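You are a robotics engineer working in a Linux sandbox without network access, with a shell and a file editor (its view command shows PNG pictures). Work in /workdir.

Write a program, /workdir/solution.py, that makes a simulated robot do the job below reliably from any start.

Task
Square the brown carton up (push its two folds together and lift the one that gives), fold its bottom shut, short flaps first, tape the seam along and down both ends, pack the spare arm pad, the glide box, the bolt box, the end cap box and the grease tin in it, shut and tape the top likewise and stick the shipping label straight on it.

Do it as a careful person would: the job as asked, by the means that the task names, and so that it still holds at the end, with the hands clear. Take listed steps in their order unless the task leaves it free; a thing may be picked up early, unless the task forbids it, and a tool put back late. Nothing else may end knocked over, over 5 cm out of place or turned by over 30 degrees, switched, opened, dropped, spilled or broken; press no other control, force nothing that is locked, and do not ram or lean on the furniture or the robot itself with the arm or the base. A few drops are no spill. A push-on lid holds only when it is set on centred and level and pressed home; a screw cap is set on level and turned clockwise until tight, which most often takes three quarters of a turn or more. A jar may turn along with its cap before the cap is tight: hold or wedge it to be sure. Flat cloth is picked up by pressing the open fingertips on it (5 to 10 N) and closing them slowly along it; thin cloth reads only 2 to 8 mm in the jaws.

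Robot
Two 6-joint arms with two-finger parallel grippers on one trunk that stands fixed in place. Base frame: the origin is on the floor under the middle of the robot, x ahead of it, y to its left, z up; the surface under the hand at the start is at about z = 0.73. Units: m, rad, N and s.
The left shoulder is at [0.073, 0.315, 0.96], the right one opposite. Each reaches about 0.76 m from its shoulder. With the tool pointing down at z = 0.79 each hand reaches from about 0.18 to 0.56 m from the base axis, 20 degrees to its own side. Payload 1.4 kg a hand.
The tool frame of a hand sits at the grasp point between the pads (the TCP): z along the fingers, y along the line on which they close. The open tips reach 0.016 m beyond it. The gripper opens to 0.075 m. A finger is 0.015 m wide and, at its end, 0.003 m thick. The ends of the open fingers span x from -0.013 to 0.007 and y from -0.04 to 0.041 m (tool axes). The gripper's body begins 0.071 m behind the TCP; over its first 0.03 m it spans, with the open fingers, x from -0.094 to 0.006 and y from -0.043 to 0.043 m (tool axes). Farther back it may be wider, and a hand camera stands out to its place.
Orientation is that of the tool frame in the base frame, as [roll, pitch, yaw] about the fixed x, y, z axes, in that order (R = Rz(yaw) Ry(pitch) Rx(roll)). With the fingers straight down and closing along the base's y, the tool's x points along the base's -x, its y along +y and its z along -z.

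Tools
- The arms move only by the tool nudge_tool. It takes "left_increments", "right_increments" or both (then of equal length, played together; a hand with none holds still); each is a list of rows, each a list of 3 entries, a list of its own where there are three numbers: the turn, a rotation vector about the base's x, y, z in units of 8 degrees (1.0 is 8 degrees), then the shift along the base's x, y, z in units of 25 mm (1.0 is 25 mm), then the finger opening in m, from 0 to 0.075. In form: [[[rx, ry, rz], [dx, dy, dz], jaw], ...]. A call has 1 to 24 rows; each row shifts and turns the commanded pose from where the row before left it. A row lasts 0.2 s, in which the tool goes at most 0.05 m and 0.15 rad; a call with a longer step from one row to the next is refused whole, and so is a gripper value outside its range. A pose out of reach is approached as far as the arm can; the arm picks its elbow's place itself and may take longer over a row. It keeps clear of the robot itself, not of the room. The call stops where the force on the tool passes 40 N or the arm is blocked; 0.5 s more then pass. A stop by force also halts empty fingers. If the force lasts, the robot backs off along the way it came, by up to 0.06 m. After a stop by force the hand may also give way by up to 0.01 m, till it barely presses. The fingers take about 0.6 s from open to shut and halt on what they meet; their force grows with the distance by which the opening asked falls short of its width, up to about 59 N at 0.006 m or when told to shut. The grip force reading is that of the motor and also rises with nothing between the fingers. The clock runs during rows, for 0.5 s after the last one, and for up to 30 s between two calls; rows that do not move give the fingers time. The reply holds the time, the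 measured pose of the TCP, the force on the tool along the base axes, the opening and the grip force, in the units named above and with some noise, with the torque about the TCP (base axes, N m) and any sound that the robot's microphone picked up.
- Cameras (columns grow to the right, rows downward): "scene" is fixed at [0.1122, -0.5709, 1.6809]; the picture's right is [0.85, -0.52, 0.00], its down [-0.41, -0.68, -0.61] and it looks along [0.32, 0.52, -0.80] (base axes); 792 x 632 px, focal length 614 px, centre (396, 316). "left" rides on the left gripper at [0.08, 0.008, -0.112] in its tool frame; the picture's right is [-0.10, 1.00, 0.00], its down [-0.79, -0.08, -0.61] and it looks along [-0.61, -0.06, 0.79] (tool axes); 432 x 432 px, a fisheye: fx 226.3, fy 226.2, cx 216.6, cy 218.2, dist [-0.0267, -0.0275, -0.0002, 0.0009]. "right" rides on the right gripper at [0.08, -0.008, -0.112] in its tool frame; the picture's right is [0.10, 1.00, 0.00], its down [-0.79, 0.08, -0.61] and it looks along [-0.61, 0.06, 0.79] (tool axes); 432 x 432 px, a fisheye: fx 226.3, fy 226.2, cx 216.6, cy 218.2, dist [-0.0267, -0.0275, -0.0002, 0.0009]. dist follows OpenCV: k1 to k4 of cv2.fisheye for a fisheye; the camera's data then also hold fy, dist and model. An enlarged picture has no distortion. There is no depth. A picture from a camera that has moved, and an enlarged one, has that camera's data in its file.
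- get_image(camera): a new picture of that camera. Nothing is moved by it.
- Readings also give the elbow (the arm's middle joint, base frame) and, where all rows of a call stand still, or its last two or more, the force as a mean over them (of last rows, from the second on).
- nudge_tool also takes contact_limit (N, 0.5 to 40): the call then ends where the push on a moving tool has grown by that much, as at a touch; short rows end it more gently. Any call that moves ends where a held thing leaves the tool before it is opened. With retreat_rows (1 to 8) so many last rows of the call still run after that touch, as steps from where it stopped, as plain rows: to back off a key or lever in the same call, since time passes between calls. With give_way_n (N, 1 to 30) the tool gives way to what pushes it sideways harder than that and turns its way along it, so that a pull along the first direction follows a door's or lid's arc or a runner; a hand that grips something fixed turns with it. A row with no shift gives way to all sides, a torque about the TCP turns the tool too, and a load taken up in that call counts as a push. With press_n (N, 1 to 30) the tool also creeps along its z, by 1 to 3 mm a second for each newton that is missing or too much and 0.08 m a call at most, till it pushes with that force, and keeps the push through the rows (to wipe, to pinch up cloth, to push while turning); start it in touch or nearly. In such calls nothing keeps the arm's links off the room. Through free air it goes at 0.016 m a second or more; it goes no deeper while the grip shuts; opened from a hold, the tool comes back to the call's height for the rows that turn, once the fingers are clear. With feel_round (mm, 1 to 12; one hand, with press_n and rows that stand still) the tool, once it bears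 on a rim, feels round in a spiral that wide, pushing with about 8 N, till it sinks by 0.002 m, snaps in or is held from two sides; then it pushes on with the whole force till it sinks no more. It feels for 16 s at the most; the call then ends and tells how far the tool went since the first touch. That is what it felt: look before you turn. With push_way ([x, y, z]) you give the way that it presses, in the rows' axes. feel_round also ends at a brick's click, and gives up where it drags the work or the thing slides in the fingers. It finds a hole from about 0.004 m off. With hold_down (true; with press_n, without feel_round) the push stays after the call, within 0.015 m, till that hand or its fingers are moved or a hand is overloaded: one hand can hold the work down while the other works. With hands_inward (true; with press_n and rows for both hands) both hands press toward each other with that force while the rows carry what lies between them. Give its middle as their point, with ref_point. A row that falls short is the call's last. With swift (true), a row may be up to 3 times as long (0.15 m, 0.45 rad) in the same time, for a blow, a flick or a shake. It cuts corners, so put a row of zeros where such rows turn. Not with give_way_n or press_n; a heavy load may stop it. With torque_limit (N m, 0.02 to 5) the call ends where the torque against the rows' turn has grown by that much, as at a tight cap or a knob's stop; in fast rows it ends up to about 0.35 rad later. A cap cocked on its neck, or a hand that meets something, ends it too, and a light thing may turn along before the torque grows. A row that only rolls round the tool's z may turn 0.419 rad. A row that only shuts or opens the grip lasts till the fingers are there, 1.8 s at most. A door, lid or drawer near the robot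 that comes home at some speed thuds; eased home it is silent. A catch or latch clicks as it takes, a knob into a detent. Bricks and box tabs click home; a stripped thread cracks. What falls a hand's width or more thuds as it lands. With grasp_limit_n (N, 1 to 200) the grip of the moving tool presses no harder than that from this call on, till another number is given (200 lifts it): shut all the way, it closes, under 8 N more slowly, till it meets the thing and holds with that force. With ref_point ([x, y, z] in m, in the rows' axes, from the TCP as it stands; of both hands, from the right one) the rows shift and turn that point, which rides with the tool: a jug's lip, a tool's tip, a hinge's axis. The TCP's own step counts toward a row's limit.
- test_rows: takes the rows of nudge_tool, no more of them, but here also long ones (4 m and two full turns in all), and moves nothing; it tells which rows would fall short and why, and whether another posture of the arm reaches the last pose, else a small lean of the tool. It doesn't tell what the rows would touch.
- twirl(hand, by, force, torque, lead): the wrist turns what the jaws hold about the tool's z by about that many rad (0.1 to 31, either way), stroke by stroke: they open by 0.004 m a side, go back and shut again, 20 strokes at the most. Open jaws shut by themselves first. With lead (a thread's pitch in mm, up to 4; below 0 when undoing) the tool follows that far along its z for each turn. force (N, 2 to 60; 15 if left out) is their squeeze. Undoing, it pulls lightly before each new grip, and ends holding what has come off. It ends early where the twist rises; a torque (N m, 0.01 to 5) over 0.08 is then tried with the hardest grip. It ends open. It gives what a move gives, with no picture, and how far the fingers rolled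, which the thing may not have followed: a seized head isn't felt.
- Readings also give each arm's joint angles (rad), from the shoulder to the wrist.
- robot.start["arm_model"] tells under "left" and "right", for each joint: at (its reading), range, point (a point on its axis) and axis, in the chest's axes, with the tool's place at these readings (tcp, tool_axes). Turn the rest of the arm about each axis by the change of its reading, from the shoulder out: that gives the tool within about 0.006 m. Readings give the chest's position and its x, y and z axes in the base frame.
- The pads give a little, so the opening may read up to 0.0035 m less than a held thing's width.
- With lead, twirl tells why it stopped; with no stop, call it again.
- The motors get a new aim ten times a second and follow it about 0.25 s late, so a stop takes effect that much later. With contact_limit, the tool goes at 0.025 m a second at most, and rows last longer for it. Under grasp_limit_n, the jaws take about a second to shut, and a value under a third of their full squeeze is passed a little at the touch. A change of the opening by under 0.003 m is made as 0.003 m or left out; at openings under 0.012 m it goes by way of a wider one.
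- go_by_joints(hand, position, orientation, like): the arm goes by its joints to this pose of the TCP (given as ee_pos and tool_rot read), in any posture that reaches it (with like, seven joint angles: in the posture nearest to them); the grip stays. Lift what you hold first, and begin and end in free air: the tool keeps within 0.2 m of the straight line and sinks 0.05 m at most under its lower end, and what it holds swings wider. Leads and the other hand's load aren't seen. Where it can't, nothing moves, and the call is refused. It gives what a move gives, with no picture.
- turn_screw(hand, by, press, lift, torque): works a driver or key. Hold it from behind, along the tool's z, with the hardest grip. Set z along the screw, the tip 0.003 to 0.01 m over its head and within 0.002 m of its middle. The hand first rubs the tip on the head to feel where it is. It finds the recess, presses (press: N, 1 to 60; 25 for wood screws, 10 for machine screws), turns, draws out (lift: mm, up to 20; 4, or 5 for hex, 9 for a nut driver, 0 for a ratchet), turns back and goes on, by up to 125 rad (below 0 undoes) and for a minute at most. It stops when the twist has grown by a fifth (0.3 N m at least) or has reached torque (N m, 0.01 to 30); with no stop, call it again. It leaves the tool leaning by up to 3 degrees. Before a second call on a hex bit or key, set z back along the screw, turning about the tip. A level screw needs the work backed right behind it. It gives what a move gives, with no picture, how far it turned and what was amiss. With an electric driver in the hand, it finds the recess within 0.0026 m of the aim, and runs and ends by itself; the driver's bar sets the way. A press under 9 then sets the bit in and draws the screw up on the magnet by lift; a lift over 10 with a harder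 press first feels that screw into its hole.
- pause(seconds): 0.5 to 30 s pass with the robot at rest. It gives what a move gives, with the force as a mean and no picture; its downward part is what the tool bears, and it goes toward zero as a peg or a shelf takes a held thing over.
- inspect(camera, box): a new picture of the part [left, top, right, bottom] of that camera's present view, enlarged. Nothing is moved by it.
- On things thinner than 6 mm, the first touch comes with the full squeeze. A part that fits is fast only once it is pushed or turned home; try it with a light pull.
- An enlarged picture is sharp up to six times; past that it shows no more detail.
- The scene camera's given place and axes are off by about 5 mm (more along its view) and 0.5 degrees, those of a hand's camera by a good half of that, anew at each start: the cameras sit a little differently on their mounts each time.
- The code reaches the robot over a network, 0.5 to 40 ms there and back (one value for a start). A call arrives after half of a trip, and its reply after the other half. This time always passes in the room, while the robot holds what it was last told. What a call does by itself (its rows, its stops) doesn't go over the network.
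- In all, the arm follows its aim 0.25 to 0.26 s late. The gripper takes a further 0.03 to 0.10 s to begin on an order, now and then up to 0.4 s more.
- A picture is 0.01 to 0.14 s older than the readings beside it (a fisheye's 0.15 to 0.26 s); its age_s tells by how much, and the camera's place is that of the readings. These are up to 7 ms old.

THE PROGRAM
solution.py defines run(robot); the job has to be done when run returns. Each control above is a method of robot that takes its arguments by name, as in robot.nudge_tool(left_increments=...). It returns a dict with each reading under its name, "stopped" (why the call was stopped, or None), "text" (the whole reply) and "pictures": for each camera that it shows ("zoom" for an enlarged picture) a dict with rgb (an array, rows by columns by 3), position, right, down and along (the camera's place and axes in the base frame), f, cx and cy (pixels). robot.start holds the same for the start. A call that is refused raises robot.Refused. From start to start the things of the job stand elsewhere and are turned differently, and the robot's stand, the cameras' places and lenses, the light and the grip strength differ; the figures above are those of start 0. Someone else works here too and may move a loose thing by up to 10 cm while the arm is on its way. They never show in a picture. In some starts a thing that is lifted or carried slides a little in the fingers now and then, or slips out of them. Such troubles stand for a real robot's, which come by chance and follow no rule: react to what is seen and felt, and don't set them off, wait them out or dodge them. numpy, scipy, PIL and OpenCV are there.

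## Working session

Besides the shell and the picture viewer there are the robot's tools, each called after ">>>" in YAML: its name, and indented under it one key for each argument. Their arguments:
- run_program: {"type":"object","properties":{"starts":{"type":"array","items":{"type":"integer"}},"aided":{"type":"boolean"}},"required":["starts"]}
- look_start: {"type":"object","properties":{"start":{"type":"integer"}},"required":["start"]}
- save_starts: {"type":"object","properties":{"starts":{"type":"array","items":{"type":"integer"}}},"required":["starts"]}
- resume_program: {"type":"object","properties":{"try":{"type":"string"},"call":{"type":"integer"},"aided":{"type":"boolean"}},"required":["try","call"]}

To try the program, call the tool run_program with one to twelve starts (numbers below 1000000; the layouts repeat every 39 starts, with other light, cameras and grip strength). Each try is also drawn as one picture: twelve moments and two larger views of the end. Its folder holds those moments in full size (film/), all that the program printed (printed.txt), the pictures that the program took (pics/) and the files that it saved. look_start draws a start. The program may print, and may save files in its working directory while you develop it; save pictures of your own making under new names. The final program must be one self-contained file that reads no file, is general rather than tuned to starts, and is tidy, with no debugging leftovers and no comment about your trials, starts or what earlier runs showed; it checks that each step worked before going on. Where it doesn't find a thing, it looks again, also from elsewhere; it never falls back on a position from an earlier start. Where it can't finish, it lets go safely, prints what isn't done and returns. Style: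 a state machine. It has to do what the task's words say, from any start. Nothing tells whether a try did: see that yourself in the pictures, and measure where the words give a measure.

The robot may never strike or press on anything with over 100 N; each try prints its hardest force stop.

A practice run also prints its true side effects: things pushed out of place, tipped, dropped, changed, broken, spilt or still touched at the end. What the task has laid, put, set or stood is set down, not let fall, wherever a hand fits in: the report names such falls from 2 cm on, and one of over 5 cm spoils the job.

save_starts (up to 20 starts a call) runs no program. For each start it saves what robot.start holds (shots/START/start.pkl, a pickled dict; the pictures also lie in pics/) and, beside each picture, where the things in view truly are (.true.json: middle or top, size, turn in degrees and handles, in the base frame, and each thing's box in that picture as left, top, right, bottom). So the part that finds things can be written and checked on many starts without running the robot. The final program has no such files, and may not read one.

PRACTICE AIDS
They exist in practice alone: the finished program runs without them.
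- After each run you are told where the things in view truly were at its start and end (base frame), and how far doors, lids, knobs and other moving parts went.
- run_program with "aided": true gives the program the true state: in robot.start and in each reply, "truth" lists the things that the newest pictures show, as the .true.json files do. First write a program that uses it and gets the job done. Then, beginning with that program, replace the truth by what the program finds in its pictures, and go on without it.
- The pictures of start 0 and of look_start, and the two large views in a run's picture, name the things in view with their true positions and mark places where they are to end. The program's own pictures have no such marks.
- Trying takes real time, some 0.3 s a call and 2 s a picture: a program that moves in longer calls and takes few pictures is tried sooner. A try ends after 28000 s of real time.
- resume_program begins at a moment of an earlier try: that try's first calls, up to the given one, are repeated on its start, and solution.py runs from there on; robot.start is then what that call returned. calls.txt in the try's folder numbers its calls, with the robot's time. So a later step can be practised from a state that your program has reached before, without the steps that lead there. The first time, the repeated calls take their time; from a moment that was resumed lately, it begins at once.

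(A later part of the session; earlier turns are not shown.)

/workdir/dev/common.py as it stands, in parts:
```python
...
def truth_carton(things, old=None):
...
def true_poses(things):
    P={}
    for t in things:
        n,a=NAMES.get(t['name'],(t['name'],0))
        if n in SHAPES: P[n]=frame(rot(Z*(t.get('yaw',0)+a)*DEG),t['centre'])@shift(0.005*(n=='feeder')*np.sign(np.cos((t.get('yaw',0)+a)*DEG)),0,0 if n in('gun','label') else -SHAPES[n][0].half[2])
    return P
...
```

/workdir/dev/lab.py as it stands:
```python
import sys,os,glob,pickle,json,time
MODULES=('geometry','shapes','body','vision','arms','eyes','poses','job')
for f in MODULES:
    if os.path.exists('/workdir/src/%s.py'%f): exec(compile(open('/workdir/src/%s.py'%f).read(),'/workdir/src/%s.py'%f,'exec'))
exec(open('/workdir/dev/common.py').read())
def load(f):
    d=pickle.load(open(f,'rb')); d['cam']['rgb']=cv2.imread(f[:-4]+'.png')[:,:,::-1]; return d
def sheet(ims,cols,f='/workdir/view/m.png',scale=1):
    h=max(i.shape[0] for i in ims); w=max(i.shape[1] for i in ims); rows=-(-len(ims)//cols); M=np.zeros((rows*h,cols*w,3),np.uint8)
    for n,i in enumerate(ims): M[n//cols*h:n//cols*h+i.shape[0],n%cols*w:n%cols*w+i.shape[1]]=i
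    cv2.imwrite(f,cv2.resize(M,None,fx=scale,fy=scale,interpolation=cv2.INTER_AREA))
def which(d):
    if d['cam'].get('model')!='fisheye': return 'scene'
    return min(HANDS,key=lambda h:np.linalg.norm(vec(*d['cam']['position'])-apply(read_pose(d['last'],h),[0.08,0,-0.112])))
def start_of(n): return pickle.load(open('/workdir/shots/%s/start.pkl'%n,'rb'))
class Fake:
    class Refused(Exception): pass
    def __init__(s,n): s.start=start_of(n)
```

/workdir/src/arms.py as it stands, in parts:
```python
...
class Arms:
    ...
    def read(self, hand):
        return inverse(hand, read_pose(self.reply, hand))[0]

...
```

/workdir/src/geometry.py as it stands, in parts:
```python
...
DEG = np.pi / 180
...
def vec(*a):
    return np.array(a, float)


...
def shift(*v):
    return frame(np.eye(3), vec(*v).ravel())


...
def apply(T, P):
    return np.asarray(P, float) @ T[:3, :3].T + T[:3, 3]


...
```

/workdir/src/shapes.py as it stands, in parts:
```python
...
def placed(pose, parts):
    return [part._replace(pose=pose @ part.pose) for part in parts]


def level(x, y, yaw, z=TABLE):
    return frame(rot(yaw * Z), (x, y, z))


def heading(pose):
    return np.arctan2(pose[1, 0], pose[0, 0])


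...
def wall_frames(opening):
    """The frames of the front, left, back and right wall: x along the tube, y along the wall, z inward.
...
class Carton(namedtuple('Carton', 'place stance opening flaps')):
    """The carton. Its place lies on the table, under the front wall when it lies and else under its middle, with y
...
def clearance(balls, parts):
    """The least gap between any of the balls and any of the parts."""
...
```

```bash
cd /workdir; grep -h -o "open [0-9.-]*" runs/*/log.txt | awk '{print $2}' | sort -n | uniq -c | head -12; python3 - <<'E'
import json,glob
for n in (0,5,6,17):
    t=json.load(open(glob.glob('/workdir/shots/%d/pics/*scene.true.json'%n)[0]))
    t=t['things'] if isinstance(t,dict) else t
    for x in t:
        if x['name'] in('brown carton left wall',) or (n==0 and 'carton' not in x['name']): print(n,{k:v for k,v in x.items() if k not in ('box','handles')})
E
cat runs/027*/log.txt | cut -c1-170 | tail -30
```

```text
      1 
    325 2
     93 2.0
      2 2.1
      4 6
      1 6.2
      1 6.4
      2 7
      1 7.3
      1 8
      1 8.2
      1 9
0 {'name': 'spare arm pad', 'centre': [0.39, 0.377, 0.754], 'size': [0.16, 0.05, 0.024], 'yaw': 89.0, 'tilt': 0, 'foot_top_z': [0.742, 0.766]}
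0 {'name': 'glide box', 'centre': [0.599, 0.334, 0.761], 'size': [0.075, 0.05, 0.038], 'yaw': 89.0, 'tilt': 0, 'foot_top_z': [0.742, 0.78]}
0 {'name': 'bolt box', 'centre': [0.504, 0.33, 0.757], 'size': [0.06, 0.04, 0.03], 'yaw': 89.0, 'tilt': 0, 'foot_top_z': [0.742, 0.772]}
0 {'name': 'end cap box', 'centre': [0.601, 0.429, 0.759], 'size': [0.055, 0.04, 0.034], 'yaw': 179.0, 'tilt': 0, 'foot_top_z': [0.742, 0.776]}
0 {'name': 'grease tin', 'centre': [0.496, 0.426, 0.757], 'size': [0.052, 0.052, 0.03], 'yaw': 89.0, 'tilt': 0, 'foot_top_z': [0.742, 0.772]}
0 {'name': 'shipping label', 'centre': [0.524, -0.477, 0.817], 'size': [0.076, 0.114, 0.0], 'yaw': -91.0, 'tilt': 0, 'foot_top_z': [0.816, 0.818]}
0 {'name': 'packing board', 'centre': [0.511, -0.407, 0.736], 'size': [0.28, 0.34, 0.012], 'yaw': -91.0, 'tilt': 0, 'foot_top_z': [0.73, 0.742]}
0 {'name': 'red tape gun', 'centre': [0.506, -0.321, 0.771], 'size': [0.307, 0.125, 0.058], 'yaw': -1.0, 'tilt': 0, 'foot_top_z': [0.742, 0.8]}
0 {'name': 'label feeder', 'centre': [0.55, -0.477, 0.779], 'size': [0.12, 0.118, 0.075], 'yaw': -91.0, 'tilt': 0, 'foot_top_z': [0.742, 0.817]}
0 {'name': 'teal work t-shirt', 'centre': [0.477, 0.672, 0.774], 'corners': [[0.413, 0.525, 0.737], [0.562, 0.571, 0.732], [0.541, 0.748, 0.791], [0.387, 0.744, 0.733]], 'top_z': 0.874, 'own_corners': [[0.383, 0.664, 0.734], [0.488, 0.692, 0.732], [0.397, 0.544, 0.742], [0.408, 0.732, 0.731]], 'lies_open': 0.12, 'neck': [0.588, 0.64, 0.734]}
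0 {'name': 'order board', 'centre': [0.485, 0.376, 0.736], 'size': [0.2, 0.34, 0.012], 'yaw': 89.0, 'tilt': 0, 'foot_top_z': [0.73, 0.742]}
5 {'name': 'brown carton left wall', 'centre': [0.44, 0.06, 0.739], 'moves': 'turns', 'axis': [-1.0, 0.0, 0.0], 'pivot': [0.44, -0.025, 0.74], 'now': 2.0, 'shut_open': [90.0, 0.0]}
6 {'name': 'brown carton left wall', 'centre': [0.394, 0.217, 0.739], 'moves': 'turns', 'axis': [-1.0, -0.07, 0.0], 'pivot': [0.401, 0.132, 0.74], 'now': 2.0, 'shut_open': [90.0, 0.0]}
17 {'name': 'brown carton left wall', 'centre': [0.423, 0.133, 0.739], 'moves': 'turns', 'axis': [-0.84, -0.55, 0.0], 'pivot': [0.469, 0.062, 0.74], 'now': 2.0, 'shut_open': [90.0, 0.0]}
     s01_look K [0.403 0.097 0.737] a[1.   0.07 0.  ] b[-0.07  1.   -0.  ] open 2 bot:0/0/0/-0 top:?/?/?/?
trial 30 0 0 0 touch [ 0. -0.] [ 0.126 -0.289] jaws 0.0
     s04_look K [0.403 0.1   0.736] a[ 1.    0.08 -0.  ] b[-0.08  1.    0.  ] open 2 bot:0/0/0/-0 top:?/0/?/-0
     s05_look K [0.402 0.1   0.743] a[1.   0.07 0.  ] b[-0.07  1.   -0.02] open 2 bot:0/0/0/-0 top:?/0/?/-0
     s06_look K [0.403 0.1   0.743] a[ 1.    0.08 -0.  ] b[-0.08  1.   -0.03] open 2 bot:0/0/0/-0 top:?/0/?/-0
     s07_look K [0.403 0.101 0.744] a[ 1.    0.08 -0.  ] b[-0.08  1.   -0.03] open 2 bot:0/0/0/-0 top:?/0/?/-0
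     s08_look K [0.403 0.101 0.744] a[ 1.    0.08 -0.  ] b[-0.08  1.   -0.03] open 2 bot:0/0/0/-0 top:?/0/?/-0
     s09_look K [0.403 0.101 0.744] a[ 1.    0.08 -0.  ] b[-0.08  1.   -0.03] open 2 bot:0/0/0/-0 top:?/0/?/-0
     s10_look K [0.403 0.101 0.744] a[ 1.    0.08 -0.  ] b[-0.08  1.   -0.03] open 2 bot:0/0/0/-0 top:?/0/?/-0
     s11_look K [0.403 0.101 0.744] a[1.   0.08 0.  ] b[-0.08  1.    0.  ] open 7 bot:0/-0/0/-0 top:?/0/?/-0
 [5 o2.0 t0.3 g-3] [5 o2.0 t-1.4 g-3] [8 o2.0 t-1.6 g-5] [11 o2.0 t-1.9 g-8] [14 o2.0 t-1.9 g-10] [17 o2.0 t-1.9 g-12] [20 o2.0 t-1.9 g-14] [24 o6.9 t0.1 g-18]
     s12_look K [0.403 0.1   0.737] a[1.   0.08 0.  ] b[-0.08  1.    0.  ] open 2 bot:0/-0/0/-0 top:?/0/?/-0
trial 30 0.003 0 0 touch [0.003 0.005] [ 0.129 -0.277] jaws 0.0038
     s15_look K [0.404 0.095 0.737] a[ 1.    0.08 -0.  ] b[-0.08  1.    0.  ] open 2 bot:0/-0/0/-0 top:?/0/0/-0
 [1 o2.0 t0.0 g-37]
     s16_look K [0.404 0.095 0.737] a[1.   0.08 0.  ] b[-0.08  1.    0.  ] open 2 bot:0/-0/0/-0 top:?/0/0/-0
trial 30 0.006 0 0 touch [0.004 0.005] [ 0.129 -0.275] jaws 0.0059
     s19_look K [0.404 0.093 0.737] a[ 1.    0.09 -0.  ] b[-0.09  1.    0.  ] open 2 bot:0/-0/0/-0 top:?/0/0/-0
 [1 o2.0 t0.1 g-43]
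     s20_look K [0.405 0.093 0.737] a[ 1.    0.09 -0.  ] b[-0.09  1.    0.  ] open 2 bot:0/-0/0/-0 top:?/0/0/-0
trial 30 0 12 0.024 touch [0.001 0.012] [ 0.127 -0.278] jaws 0.0
     s23_look K [0.406 0.082 0.737] a[ 1.    0.09 -0.  ] b[-0.09  1.    0.  ] open 2 bot:0/-0/0/-0 top:?/0/0/-0
 [1 o2.0 t0.0 g-37]
     s24_look K [0.406 0.082 0.737] a[ 1.    0.09 -0.  ] b[-0.09  1.    0.  ] open 2 bot:0/-0/0/-0 top:?/0/0/-0
trial 30 0.003 12 0.024 touch [0.003 0.012] [ 0.129 -0.276] jaws 0.0038
     s27_look K [0.406 0.082 0.737] a[ 1.    0.09 -0.  ] b[-0.09  1.    0.  ] open 2 bot:0/-0/0/-0 top:?/0/0/-0
 [1 o2.0 t0.0 g-31]
```

```bash
cd /workdir; df -h . | tail -1; du -sh runs; R=$(ls -d runs/061*start0); ls $R | head -12; ls $R/pics | head; head -5 $R/calls.txt | cut -c1-200; cat $R/pics/$(ls $R/pics | grep json | sed -n 5p) | head -c 600; python3 - <<'E'
import pickle
d=pickle.load(open('/workdir/shots/0/start.pkl','rb')); print([k for k in d]); print(d['pictures']['scene'].keys())
E
```

```text
/dev/vda        252G  2.9G   79G   4% /
1.4G	runs
calls.txt
film
film.png
hist.pkl
log.txt
pics
printed.txt
s01_scene.pkl
s01_scene.png
s02_park.pkl
s02_park.png
s03_park.pkl
000_left.json
000_left.png
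000_right.json
000_right.png
000_scene.json
000_scene.png
002_scene.json
002_scene.png
003_left.json
003_left.png
1 2.0 s nudge_tool
2 2.0 s get_image
3 2.1 s get_image
4 2.1 s get_image
5 4.9 s nudge_tool
{"position": [0.2239, 0.4364, 1.0857], "right": [0.1038, 0.9919, -0.0733], "down": [0.6104, -0.0054, 0.7921], "along": [0.7853, -0.127, -0.6059], "f": 226.3, "cx": 216.6, "cy": 218.2, "fy": 226.2, "dist": [-0.0267, -0.0275, -0.0002, 0.0009], "model": "fisheye", "age_s": 0.231}['stopped', 'text', 'clock', 'left_ee_pos', 'left_tool_rot', 'left_contact_force', 'left_ft_torque', 'left_opening', 'left_finger_force', 'left_joint angles', 'left_elbow', 'right_ee_pos', 'right_tool_rot', 'right_contact_force', 'right_ft_torque', 'right_opening', 'right_finger_force', 'right_joint angles', 'right_elbow', 'chest position', 'chest axes', 'pictures', 'arm_model']
dict_keys(['position', 'right', 'down', 'along', 'f', 'cx', 'cy', 'age_s', 'rgb'])
```

```bash
cd /workdir; cat > dev/layouts.py <<'E'
exec(open('/workdir/dev/lab.py').read())
def layout(n):
    th=[]
    for f in glob.glob('/workdir/shots/%d/pics/*.true.json'%n):
        t=json.load(open(f)); th+=t['things'] if isinstance(t,dict) else t
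    K=truth_carton(th); P=true_poses(th)
    F=K[0]@wall_frames(K[1])[0]
    return Carton(level(*F[:2,3],heading(F)),LYING,2*DEG,np.zeros(4)),P,th
if __name__=='__main__':
  for n in range(20):
    C,P,th=layout(n); U=C.place
    L,R=apply(U,[0,.12,.016]),apply(U,[0,-.29,.016])
    parts=lambda *ns:[p for k in ns if k in P for p in placed(P[k],SHAPES[k])]
    g=lambda p,*ns:1000*clearance(np.array([[*p[:2],.74,0]]),parts(*ns))
    print(n,'c',U[:2,3],'h %3.0f'%(heading(U)/DEG),'L',L[:2],'gap %3.0f'%g(L,'order board'),'R',R[:2],'gap %3.0f gun %3.0f'%(g(R,'packing board'),g(R,'gun')),'ob',P['order board'][:2,3],'%3.0f'%(heading(P['order board'])/DEG),'pb',P['packing board'][:2,3],'%3.0f'%(heading(P['packing board'])/DEG),'gun',P['gun'][:2,3],'%3.0f'%(heading(P['gun'])/DEG),'lab',P['label'][:2,3] if 'label' in P else '')
E
python3 dev/layouts.py
```

```text
0 c [0.482 0.063] h   5 L [0.472 0.182] gap  94 R [ 0.506 -0.226] gap  41 gun  41 ob [0.485 0.376] 179 pb [ 0.511 -0.407]  -1 gun [ 0.506 -0.321]  -1 lab [ 0.524 -0.477]Traceback (most recent call last):
  File "/workdir/dev/layouts.py", line 15, in <module>
    print(n,'c',U[:2,3],'h %3.0f'%(heading(U)/DEG),'L',L[:2],'gap %3.0f'%g(L,'order board'),'R',R[:2],'gap %3.0f gun %3.0f'%(g(R,'packing board'),g(R,'gun')),'ob',P['order board'][:2,3],'%3.0f'%(heading(P['order board'])/DEG),'pb',P['packing board'][:2,3],'%3.0f'%(heading(P['packing board'])/DEG),'gun',P['gun'][:2,3],'%3.0f'%(heading(P['gun'])/DEG),'lab',P['label'][:2,3] if 'label' in P else '')
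                                                                                                                                                                   ~^^^^^^^^^^^^^^^
KeyError: 'order board'
```

```bash
cd /workdir; cat >> dev/common.py <<'E'
_true_poses=true_poses
def true_poses(things):
    P=_true_poses(things)
    if 'order board' not in P and 'spare arm pad' in P and 'glide box' in P:
        a=P['spare arm pad']; d=P['glide box'][:3,3]-a[:3,3]; yaw=heading(a)-np.pi/2
        if d@vec(np.cos(yaw),np.sin(yaw),0)<0: yaw+=np.pi
        P['order board']=level(*a[:2,3],yaw)@shift(0.095,0,0); P['order board guessed']=P['order board']
    if 'packing board' not in P and 'gun' in P: P['packing board']=level(*P['gun'][:2,3],heading(P['gun']))@shift(0.0065,-0.086,0); P['packing board guessed']=P['packing board']
    P={k:v for k,v in P.items() if 'guessed' not in k}
    return P
E
python3 dev/layouts.py | sed 's/  */ /g'
```

```text
0 c [0.482 0.063] h 5 L [0.472 0.182] gap 94 R [ 0.506 -0.226] gap 41 gun 41 ob [0.485 0.376] 179 pb [ 0.511 -0.407] -1 gun [ 0.506 -0.321] -1 lab [ 0.524 -0.477]
1 c [0.439 0.037] h -10 L [0.46 0.155] gap 101 R [ 0.387 -0.248] gap 43 gun 106 ob [0.59 0.338] -9 pb [ 0.516 -0.417] 7 gun [ 0.499 -0.333] 7 lab [ 0.539 -0.485]Traceback (most recent call last):
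  File "/workdir/dev/layouts.py", line 15, in <module>
    print(n,'c',U[:2,3],'h %3.0f'%(heading(U)/DEG),'L',L[:2],'gap %3.0f'%g(L,'order board'),'R',R[:2],'gap %3.0f gun %3.0f'%(g(R,'packing board'),g(R,'gun')),'ob',P['order board'][:2,3],'%3.0f'%(heading(P['order board'])/DEG),'pb',P['packing board'][:2,3],'%3.0f'%(heading(P['packing board'])/DEG),'gun',P['gun'][:2,3],'%3.0f'%(heading(P['gun'])/DEG),'lab',P['label'][:2,3] if 'label' in P else '')
                                                                                                                                                                                                                                       ~^^^^^^^^^^^^^^^^^
KeyError: 'packing board'
```

```bash
cd /workdir; python3 - <<'E'
exec(open('/workdir/dev/layouts.py').read().split("if __name__")[0])
for n in range(20):
    C,P,th=layout(n); print(n,[k for k in SHAPES if k not in P],end='; ')
E
```

```text
0 []; 1 []; 2 ['packing board', 'feeder', 'gun']; 3 ['packing board', 'feeder', 'gun']; 4 ['packing board', 'feeder', 'gun']; 5 ['packing board', 'feeder', 'gun']; 6 ['packing board', 'feeder', 'gun']; 7 ['packing board', 'feeder', 'gun']; 8 ['packing board', 'feeder', 'gun']; 9 ['packing board', 'feeder', 'gun']; 10 ['feeder']; 11 ['packing board', 'feeder', 'gun']; 12 ['packing board', 'feeder', 'gun']; 13 ['packing board', 'feeder', 'gun']; 14 ['packing board', 'feeder', 'gun']; 15 ['packing board', 'feeder', 'gun']; 16 ['packing board', 'feeder', 'gun']; 17 ['packing board', 'feeder', 'gun']; 18 ['packing board', 'feeder', 'gun']; 19 ['packing board', 'feeder', 'gun']; 
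```

```bash
cd /workdir; cat >> dev/common.py <<'E'
_true_poses2=true_poses
def true_poses(things):
    P=_true_poses2(things)
    if 'label' in P and abs(P['label'][2,3]-0.817)<0.002:
        B=level(*P['label'][:2,3],(heading(P['label'])+np.pi/2)%np.pi-np.pi/2)@shift(-0.0143,0.07,0)
        P.setdefault('packing board',B); P.setdefault('gun',B@shift(-0.0065,0.086,BOARD+GUN_HEIGHT)); P.setdefault('feeder',B@shift(0.0453,-0.07,BOARD))
    return P
E
python3 dev/layouts.py | sed 's/  */ /g; s/0\././g' | sed 's/gun \[.*//'
```

```text
0 c [.482 .063] h 5 L [.472 .182] gap 94 R [ .506 -.226] gap 41 gun 41 ob [.485 .376] 179 pb [ .511 -.407] -1 
1 c [.439 .037] h -10 L [.46 .155] gap 101 R [ .387 -.248] gap 43 gun 106 ob [.59 .338] -9 pb [ .516 -.417] 7 
2 c [.418 .022] h 8 L [.402 .141] gap 110 R [ .456 -.265] gap 21 gun 48 ob [.668 .291] -176 pb [ .514 -.422] 4 
3 c [.49 .075] h 0 L [.49 .195] gap 40 R [ .49 -.215] gap 40 gun 86 ob [.56 .335] -180 pb [ .571 -.395] 0 
4 c [.451 .027] h -16 L [.485 .142] gap 60 R [ .37 -.251] gap 65 gun 126 ob [.496 .302] -4 pb [ .523 -.444] 5 
5 c [.44 .025] h 0 L [.44 .145] gap 73 R [ .44 -.265] gap 40 gun 86 ob [.615 .318] 0 pb [ .521 -.445] 0 
6 c [.397 .182] h 4 L [.388 .301] gap 48 R [ .419 -.107] gap 18 gun 81 ob [.506 .444] -3 pb [ .516 -.263] 2 
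7 c [ .376 -.002] h 25 L [.324 .107] gap 69 R [ .5 -.264] gap 74 gun 82 ob [.415 .27 ] -4 pb [ .409 -.479] 1 
8 c [.475 .018] h -3 L [.482 .138] gap 39 R [ .458 -.271] gap 12 gun 74 ob [.548 .282] 4 pb [ .549 -.44 ] -9 
9 c [.444 .139] h 3 L [.438 .259] gap 25 R [ .461 -.151] gap 26 gun 88 ob [.609 .4 ] -171 pb [ .56 -.321] -2 
10 c [ .416 -.033] h 7 L [.401 .086] gap 84 R [ .454 -.32 ] gap 27 gun 58 ob [.507 .248] -15 pb [ .503 -.489] -2 
11 c [ .432 -.023] h 17 L [.397 .091] gap 55 R [ .516 -.301] gap 40 gun 33 ob [.47 .242] -4 pb [ .514 -.481] 4 
12 c [ .377 -.034] h 4 L [.368 .085] gap 63 R [ .398 -.323] gap 12 gun 46 ob [.429 .242] -8 pb [ .465 -.469] 6 
13 c [ .421 -.042] h 1 L [.419 .078] gap 104 R [ .425 -.332] gap 6 gun 69 ob [.517 .287] 3 pb [ .504 -.48 ] -1 
14 c [.472 .072] h -9 L [.491 .191] gap 64 R [ .424 -.214] gap 113 gun 157 ob [.503 .354] -6 pb [ .599 -.427] 16 
15 c [.492 .171] h 4 L [.483 .29 ] gap 84 R [ .515 -.118] gap 35 gun 62 ob [.541 .469] -7 pb [ .57 -.292] 1 
16 c [.509 .004] h -13 L [.537 .121] gap 70 R [ .443 -.279] gap 75 gun 137 ob [.633 .276] 170 pb [ .571 -.49 ] 2 
17 c [.442 .104] h 33 L [.376 .204] gap 69 R [ .601 -.139] gap 131 gun 125 ob [.502 .378] -178 pb [ .509 -.401] -7 
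18 c [.423 .003] h 32 L [.358 .105] gap 82 R [ .578 -.241] gap 114 gun 123 ob [.462 .277] 174 pb [ .471 -.495] 0 
19 c [.422 .183] h 5 L [.412 .303] gap 53 R [ .448 -.105] gap 29 gun 91 ob [.487 .447] 172 pb [ .49 -.295] -17 
```

```bash
cd /workdir; cat > dev/s1.py <<'E'
exec(open('/workdir/dev/layouts.py').read().split("if __name__")[0])
for n in range(20):
    C,P,th=layout(n)
    parts=lambda *ns:[p for k in ns if k in P for p in placed(P[k],SHAPES[k])]
    ob,pb=parts('order board'),parts('packing board','gun')
    out=[]
    for x in (0.42,0.46,0.50):
        best=(-1,)
        for h in np.arange(-12,13,3):
            for y in np.arange(-0.1,0.25,0.004):
                U=level(x,y,h*DEG)
                g=lambda pts,ps:clearance(np.column_stack([apply(U,pts),np.zeros(len(pts))]),ps)
                gl,gr=g([[-.03,.12,.01]],ob),g([[-.03,-.29,.01]],pb)
                gc=min(g([[s*.137,.117,.008] for s in(-1,0,1)],ob),g([[s*.137,-.287,.008] for s in(-1,0,1)],pb))
                best=max(best,(min(gl,gr,gc+0.02)-abs(h)*0.0003,h,y,gl,gr,gc))
        out.append('h%3d y %.3f %3.0f %3.0f %3.0f'%(best[1],best[2],*(1000*np.array(best[3:]))))
    print(n,*out,sep=' | ')
E
python3 dev/s1.py
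```

```text
0 | h  0 y 0.092  66  67  66 | h  3 y 0.092  67  67  58 | h  6 y 0.092  68  67  51
1 | h  0 y 0.072  76  73  52 | h  0 y 0.072  69  68  46 | h  0 y 0.072  63  63  40
2 | h-12 y 0.064  89  81  35 | h -6 y 0.052  63  56  30 | h  0 y 0.044  39  39  20
3 | h -3 y 0.068  46  43  29 | h  0 y 0.076  39  41  37 | h  0 y 0.076  39  41  42
4 | h  0 y 0.032  57  56  40 | h  0 y 0.032  54  53  41 | h  0 y 0.032  51  49  38
5 | h  0 y 0.052  72  67  49 | h  6 y 0.048  60  61  39 | h -3 y 0.040  57  57  51
6 | h  0 y 0.196  34  33  26 | h  0 y 0.196  32  31  26 | h  0 y 0.196  30  30  24
7 | h  0 y 0.000  51  50  43 | h -6 y -0.004  49  49  33 | h  9 y 0.004  49  50  35
8 | h -6 y 0.016  33  43  10 | h 12 y 0.032  29  30   8 | h  6 y 0.032  27  30  11
9 | h -6 y 0.148  54  51  27 | h  6 y 0.148  41  33  14 | h 12 y 0.140  26  30   7
10 | h -9 y -0.008  54  54  34 | h -6 y -0.012  49  48  26 | h -9 y -0.020  44  44  27
11 | h  0 y -0.016  43  43  32 | h  0 y -0.016  40  41  32 | h  0 y -0.016  38  38  29
12 | h  0 y -0.008  34  38  14 | h  0 y -0.012  33  30  15 | h-12 y 0.248  38 296  33
13 | h  6 y 0.008  55  55  50 | h  3 y 0.008  56  56  51 | h  0 y 0.008  56  57  54
14 | h  0 y 0.064  81 110  60 | h  3 y 0.064  79  94  56 | h  0 y 0.068  69  92  49
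15 | h -3 y 0.196  68  67  55 | h -3 y 0.196  63  63  48 | h  0 y 0.196  61  60  43
16 | h -3 y 0.012  91  82  65 | h -3 y 0.012  75  79  58 | h -3 y 0.008  72  73  55
17 | h  9 y 0.100  59  59  42 | h  6 y 0.100  58  62  42 | h  0 y 0.096  60  60  50
18 | h  0 y 0.000  64  65  49 | h  0 y -0.004  63  61  49 | h -3 y -0.008  61  59  53
19 | h-12 y 0.192  40  46  24 | h  0 y 0.196  38  35  18 | h  0 y 0.192  36  42  16
```

```bash
cd /workdir; python3 - <<'E'
import pickle,glob
d=pickle.load(open(sorted(glob.glob('/workdir/runs/060*/s*.pkl'))[1],'rb')); print(d['cam']); print({k:v for k,v in pickle.load(open('/workdir/shots/5/start.pkl','rb'))['pictures']['scene'].items() if k!='rgb'})
import cv2; print(cv2.imread(sorted(glob.glob('/workdir/runs/060*/s*.png'))[1]).shape)
print({k:v for k,v in d['last'].items() if not k.startswith('left') and not k.startswith('chest')})
E
grep -h -o "'stopped': '[^']*'" runs/*/log.txt | sed 's/[0-9.]\+/N/g' | sort | uniq -c; grep -h -o "'heard': '[^']*'" runs/*/log.txt | sed 's/[0-9.]\+/N/g'| sort | uniq -c | sort -rn | head
```

```text
{'position': array([0.1037, 0.5321, 1.6988]), 'right': array([-0.7585, -0.6517,  0.    ]), 'down': array([-0.5175,  0.6022, -0.6079]), 'along': array([ 0.3962, -0.4611, -0.794 ]), 'f': 1322.0, 'cx': 277.9, 'cy': 280.9, 'age_s': 0.074}
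{'position': array([0.1037, 0.5321, 1.6988]), 'right': array([-0.7585, -0.6517,  0.    ]), 'down': array([-0.5175,  0.6022, -0.6079]), 'along': array([ 0.3962, -0.4611, -0.794 ]), 'f': 828.4, 'cx': 396.0, 'cy': 316.0, 'age_s': 0.097}
(632, 792, 3)
{'stopped': None, 'text': 'clock: 832.3\nleft_ee_pos: [0.386, 0.3613, 0.9876]\nleft_tool_rot: [3.14, 0.206, -3.136]\nleft_contact_force: [0.3, -0.4, -2.1]\nleft_mean force: [0.77, -0.33, -2.11]\nleft_ft_torque: [-0.1, -0.11, 0.05]\nleft_opening: 0.0\nleft_finger_force: 16.4\nleft_joint angles: [-0.182, 0.204, 0.0, 1.553, 1.18, 1.536, -0.173]\nleft_elbow: [0.132, 0.313, 1.2189]\nright_ee_pos: [0.4209, -0.3029, 0.9787]\nright_tool_rot: [-3.142, 0.298, 3.126]\nright_contact_force: [6.4, -0.4, 0.6]\nright_mean force: [6.36, -0.43, 0.88]\nright_ft_torque: [0.13, -0.07, -0.07]\nright_opening: 0.0\nright_finger_force: 40.7\nright_joint angles: [-0.007, 0.23, 0.0, 1.564, 1.049, 1.573, 0.007]\nright_elbow: [0.1401, -0.301, 1.217]\nchest position: [0.0002, -0.0001, 0.9602]\nchest axes: [[1.0, 0.0, 0.0], [0.0, 1.0, 0.0], [0.0, 0.0, 1.0]]\nstops so far: 1, the hardest at 47 N', 'clock': 832.3, 'right_ee_pos': [0.4209, -0.3029, 0.9787], 'right_tool_rot': [-3.142, 0.298, 3.126], 'right_contact_force': [6.4, -0.4, 0.6], 'right_mean force': [6.36, -0.43, 0.88], 'right_ft_torque': [0.13, -0.07, -0.07], 'right_opening': 0.0, 'right_finger_force': 40.7, 'right_joint angles': [-0.007, 0.23, 0.0, 1.564, 1.049, 1.573, 0.007], 'right_elbow': [0.1401, -0.301, 1.217], 'stops so far': '1, the hardest at 47 N', 'arm_model': {'left': {'at': [-0.75136, 0.07208, 0.0, 1.77378, 1.29503, 1.59139, -0.73705], 'range': [[-2.58309, 3.01942], [-1.53589, 2.05949], [0.0, 0.0], [0.03491, 3.05433], [-1.53589, 1.53589], [0.03491, 3.10669], [-2.05949, 2.05949]], 'point':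 [[0.06, 0.3, -0.0409], [0.0746, 0.3136, 0.0], [0.0746, 0.3136, 0.0], [0.0885, 0.3266, 0.2633], [0.2728, 0.4987, 0.2545], [0.3016, 0.5257, 0.1805], [0.2723, 0.4993, 0.1452]], 'axis': [[0.0, 0.0, -1.0], [-0.6826, 0.7308, 0.0], [0.0, 0.0, 0.0], [-0.6826, 0.7308, 0.0], [-0.6826, 0.7308, 0.0], [0.7308, 0.6826, 0.0005], [0.0137, -0.0154, 0.9998]], 'slides': [False, False, False, False, False, False, False], 'tcp': [0.2265, 0.5007, 0.0148], 'tool_axes': [[-0.9998, -0.0144, 0.0135], [-0.0142, 0.9998, 0.0156], [-0.0137, 0.0154, -0.9998]]}, 'right': {'at': [0.625, 0.41347, 0.0, 1.40988, 1.30324, 1.59191, 0.61069], 'range': [[-2.58309, 3.01942], [-1.53589, 2.05949], [0.0, 0.0], [0.03491, 3.05433], [-1.53589, 1.53589], [0.03491, 3.10669], [-2.05949, 2.05949]], 'point': [[0.06, -0.3, -0.0409], [0.0762, -0.2883, 0.0], [0.0762, -0.2883, 0.0], [0.1622, -0.2262, 0.2418], [0.3668, -0.0786, 0.2386], [0.3997, -0.0549, 0.1652], [0.3685, -0.0783, 0.1293]], 'axis': [[0.0, 0.0, 1.0], [-0.5852, 0.8109, 0.0], [0.0, 0.0, 0.0], [-0.5852, 0.8109, 0.0], [-0.5852, 0.8109, 0.0], [-0.8108, -0.5851, -0.015], [0.0245, -0.0083, -0.9997]], 'slides': [False, False, False, False, False, False, False], 'tcp': [0.3278, -0.08, -0.0027], 'tool_axes': [[-0.9996, -0.0144, -0.0243], [-0.0142, 0.9999, -0.0087], [0.0245, -0.0083, -0.9997]]}}}
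      5 'stopped': 'stopped in row N (left hand): the force on the tool passed its limit at N N (the readings are from after the stop); the commanded pose is now the measured one'
      7 'heard': 'rip'
      2 'heard': 'snap'
      1 'heard': 'rip, rip'
```

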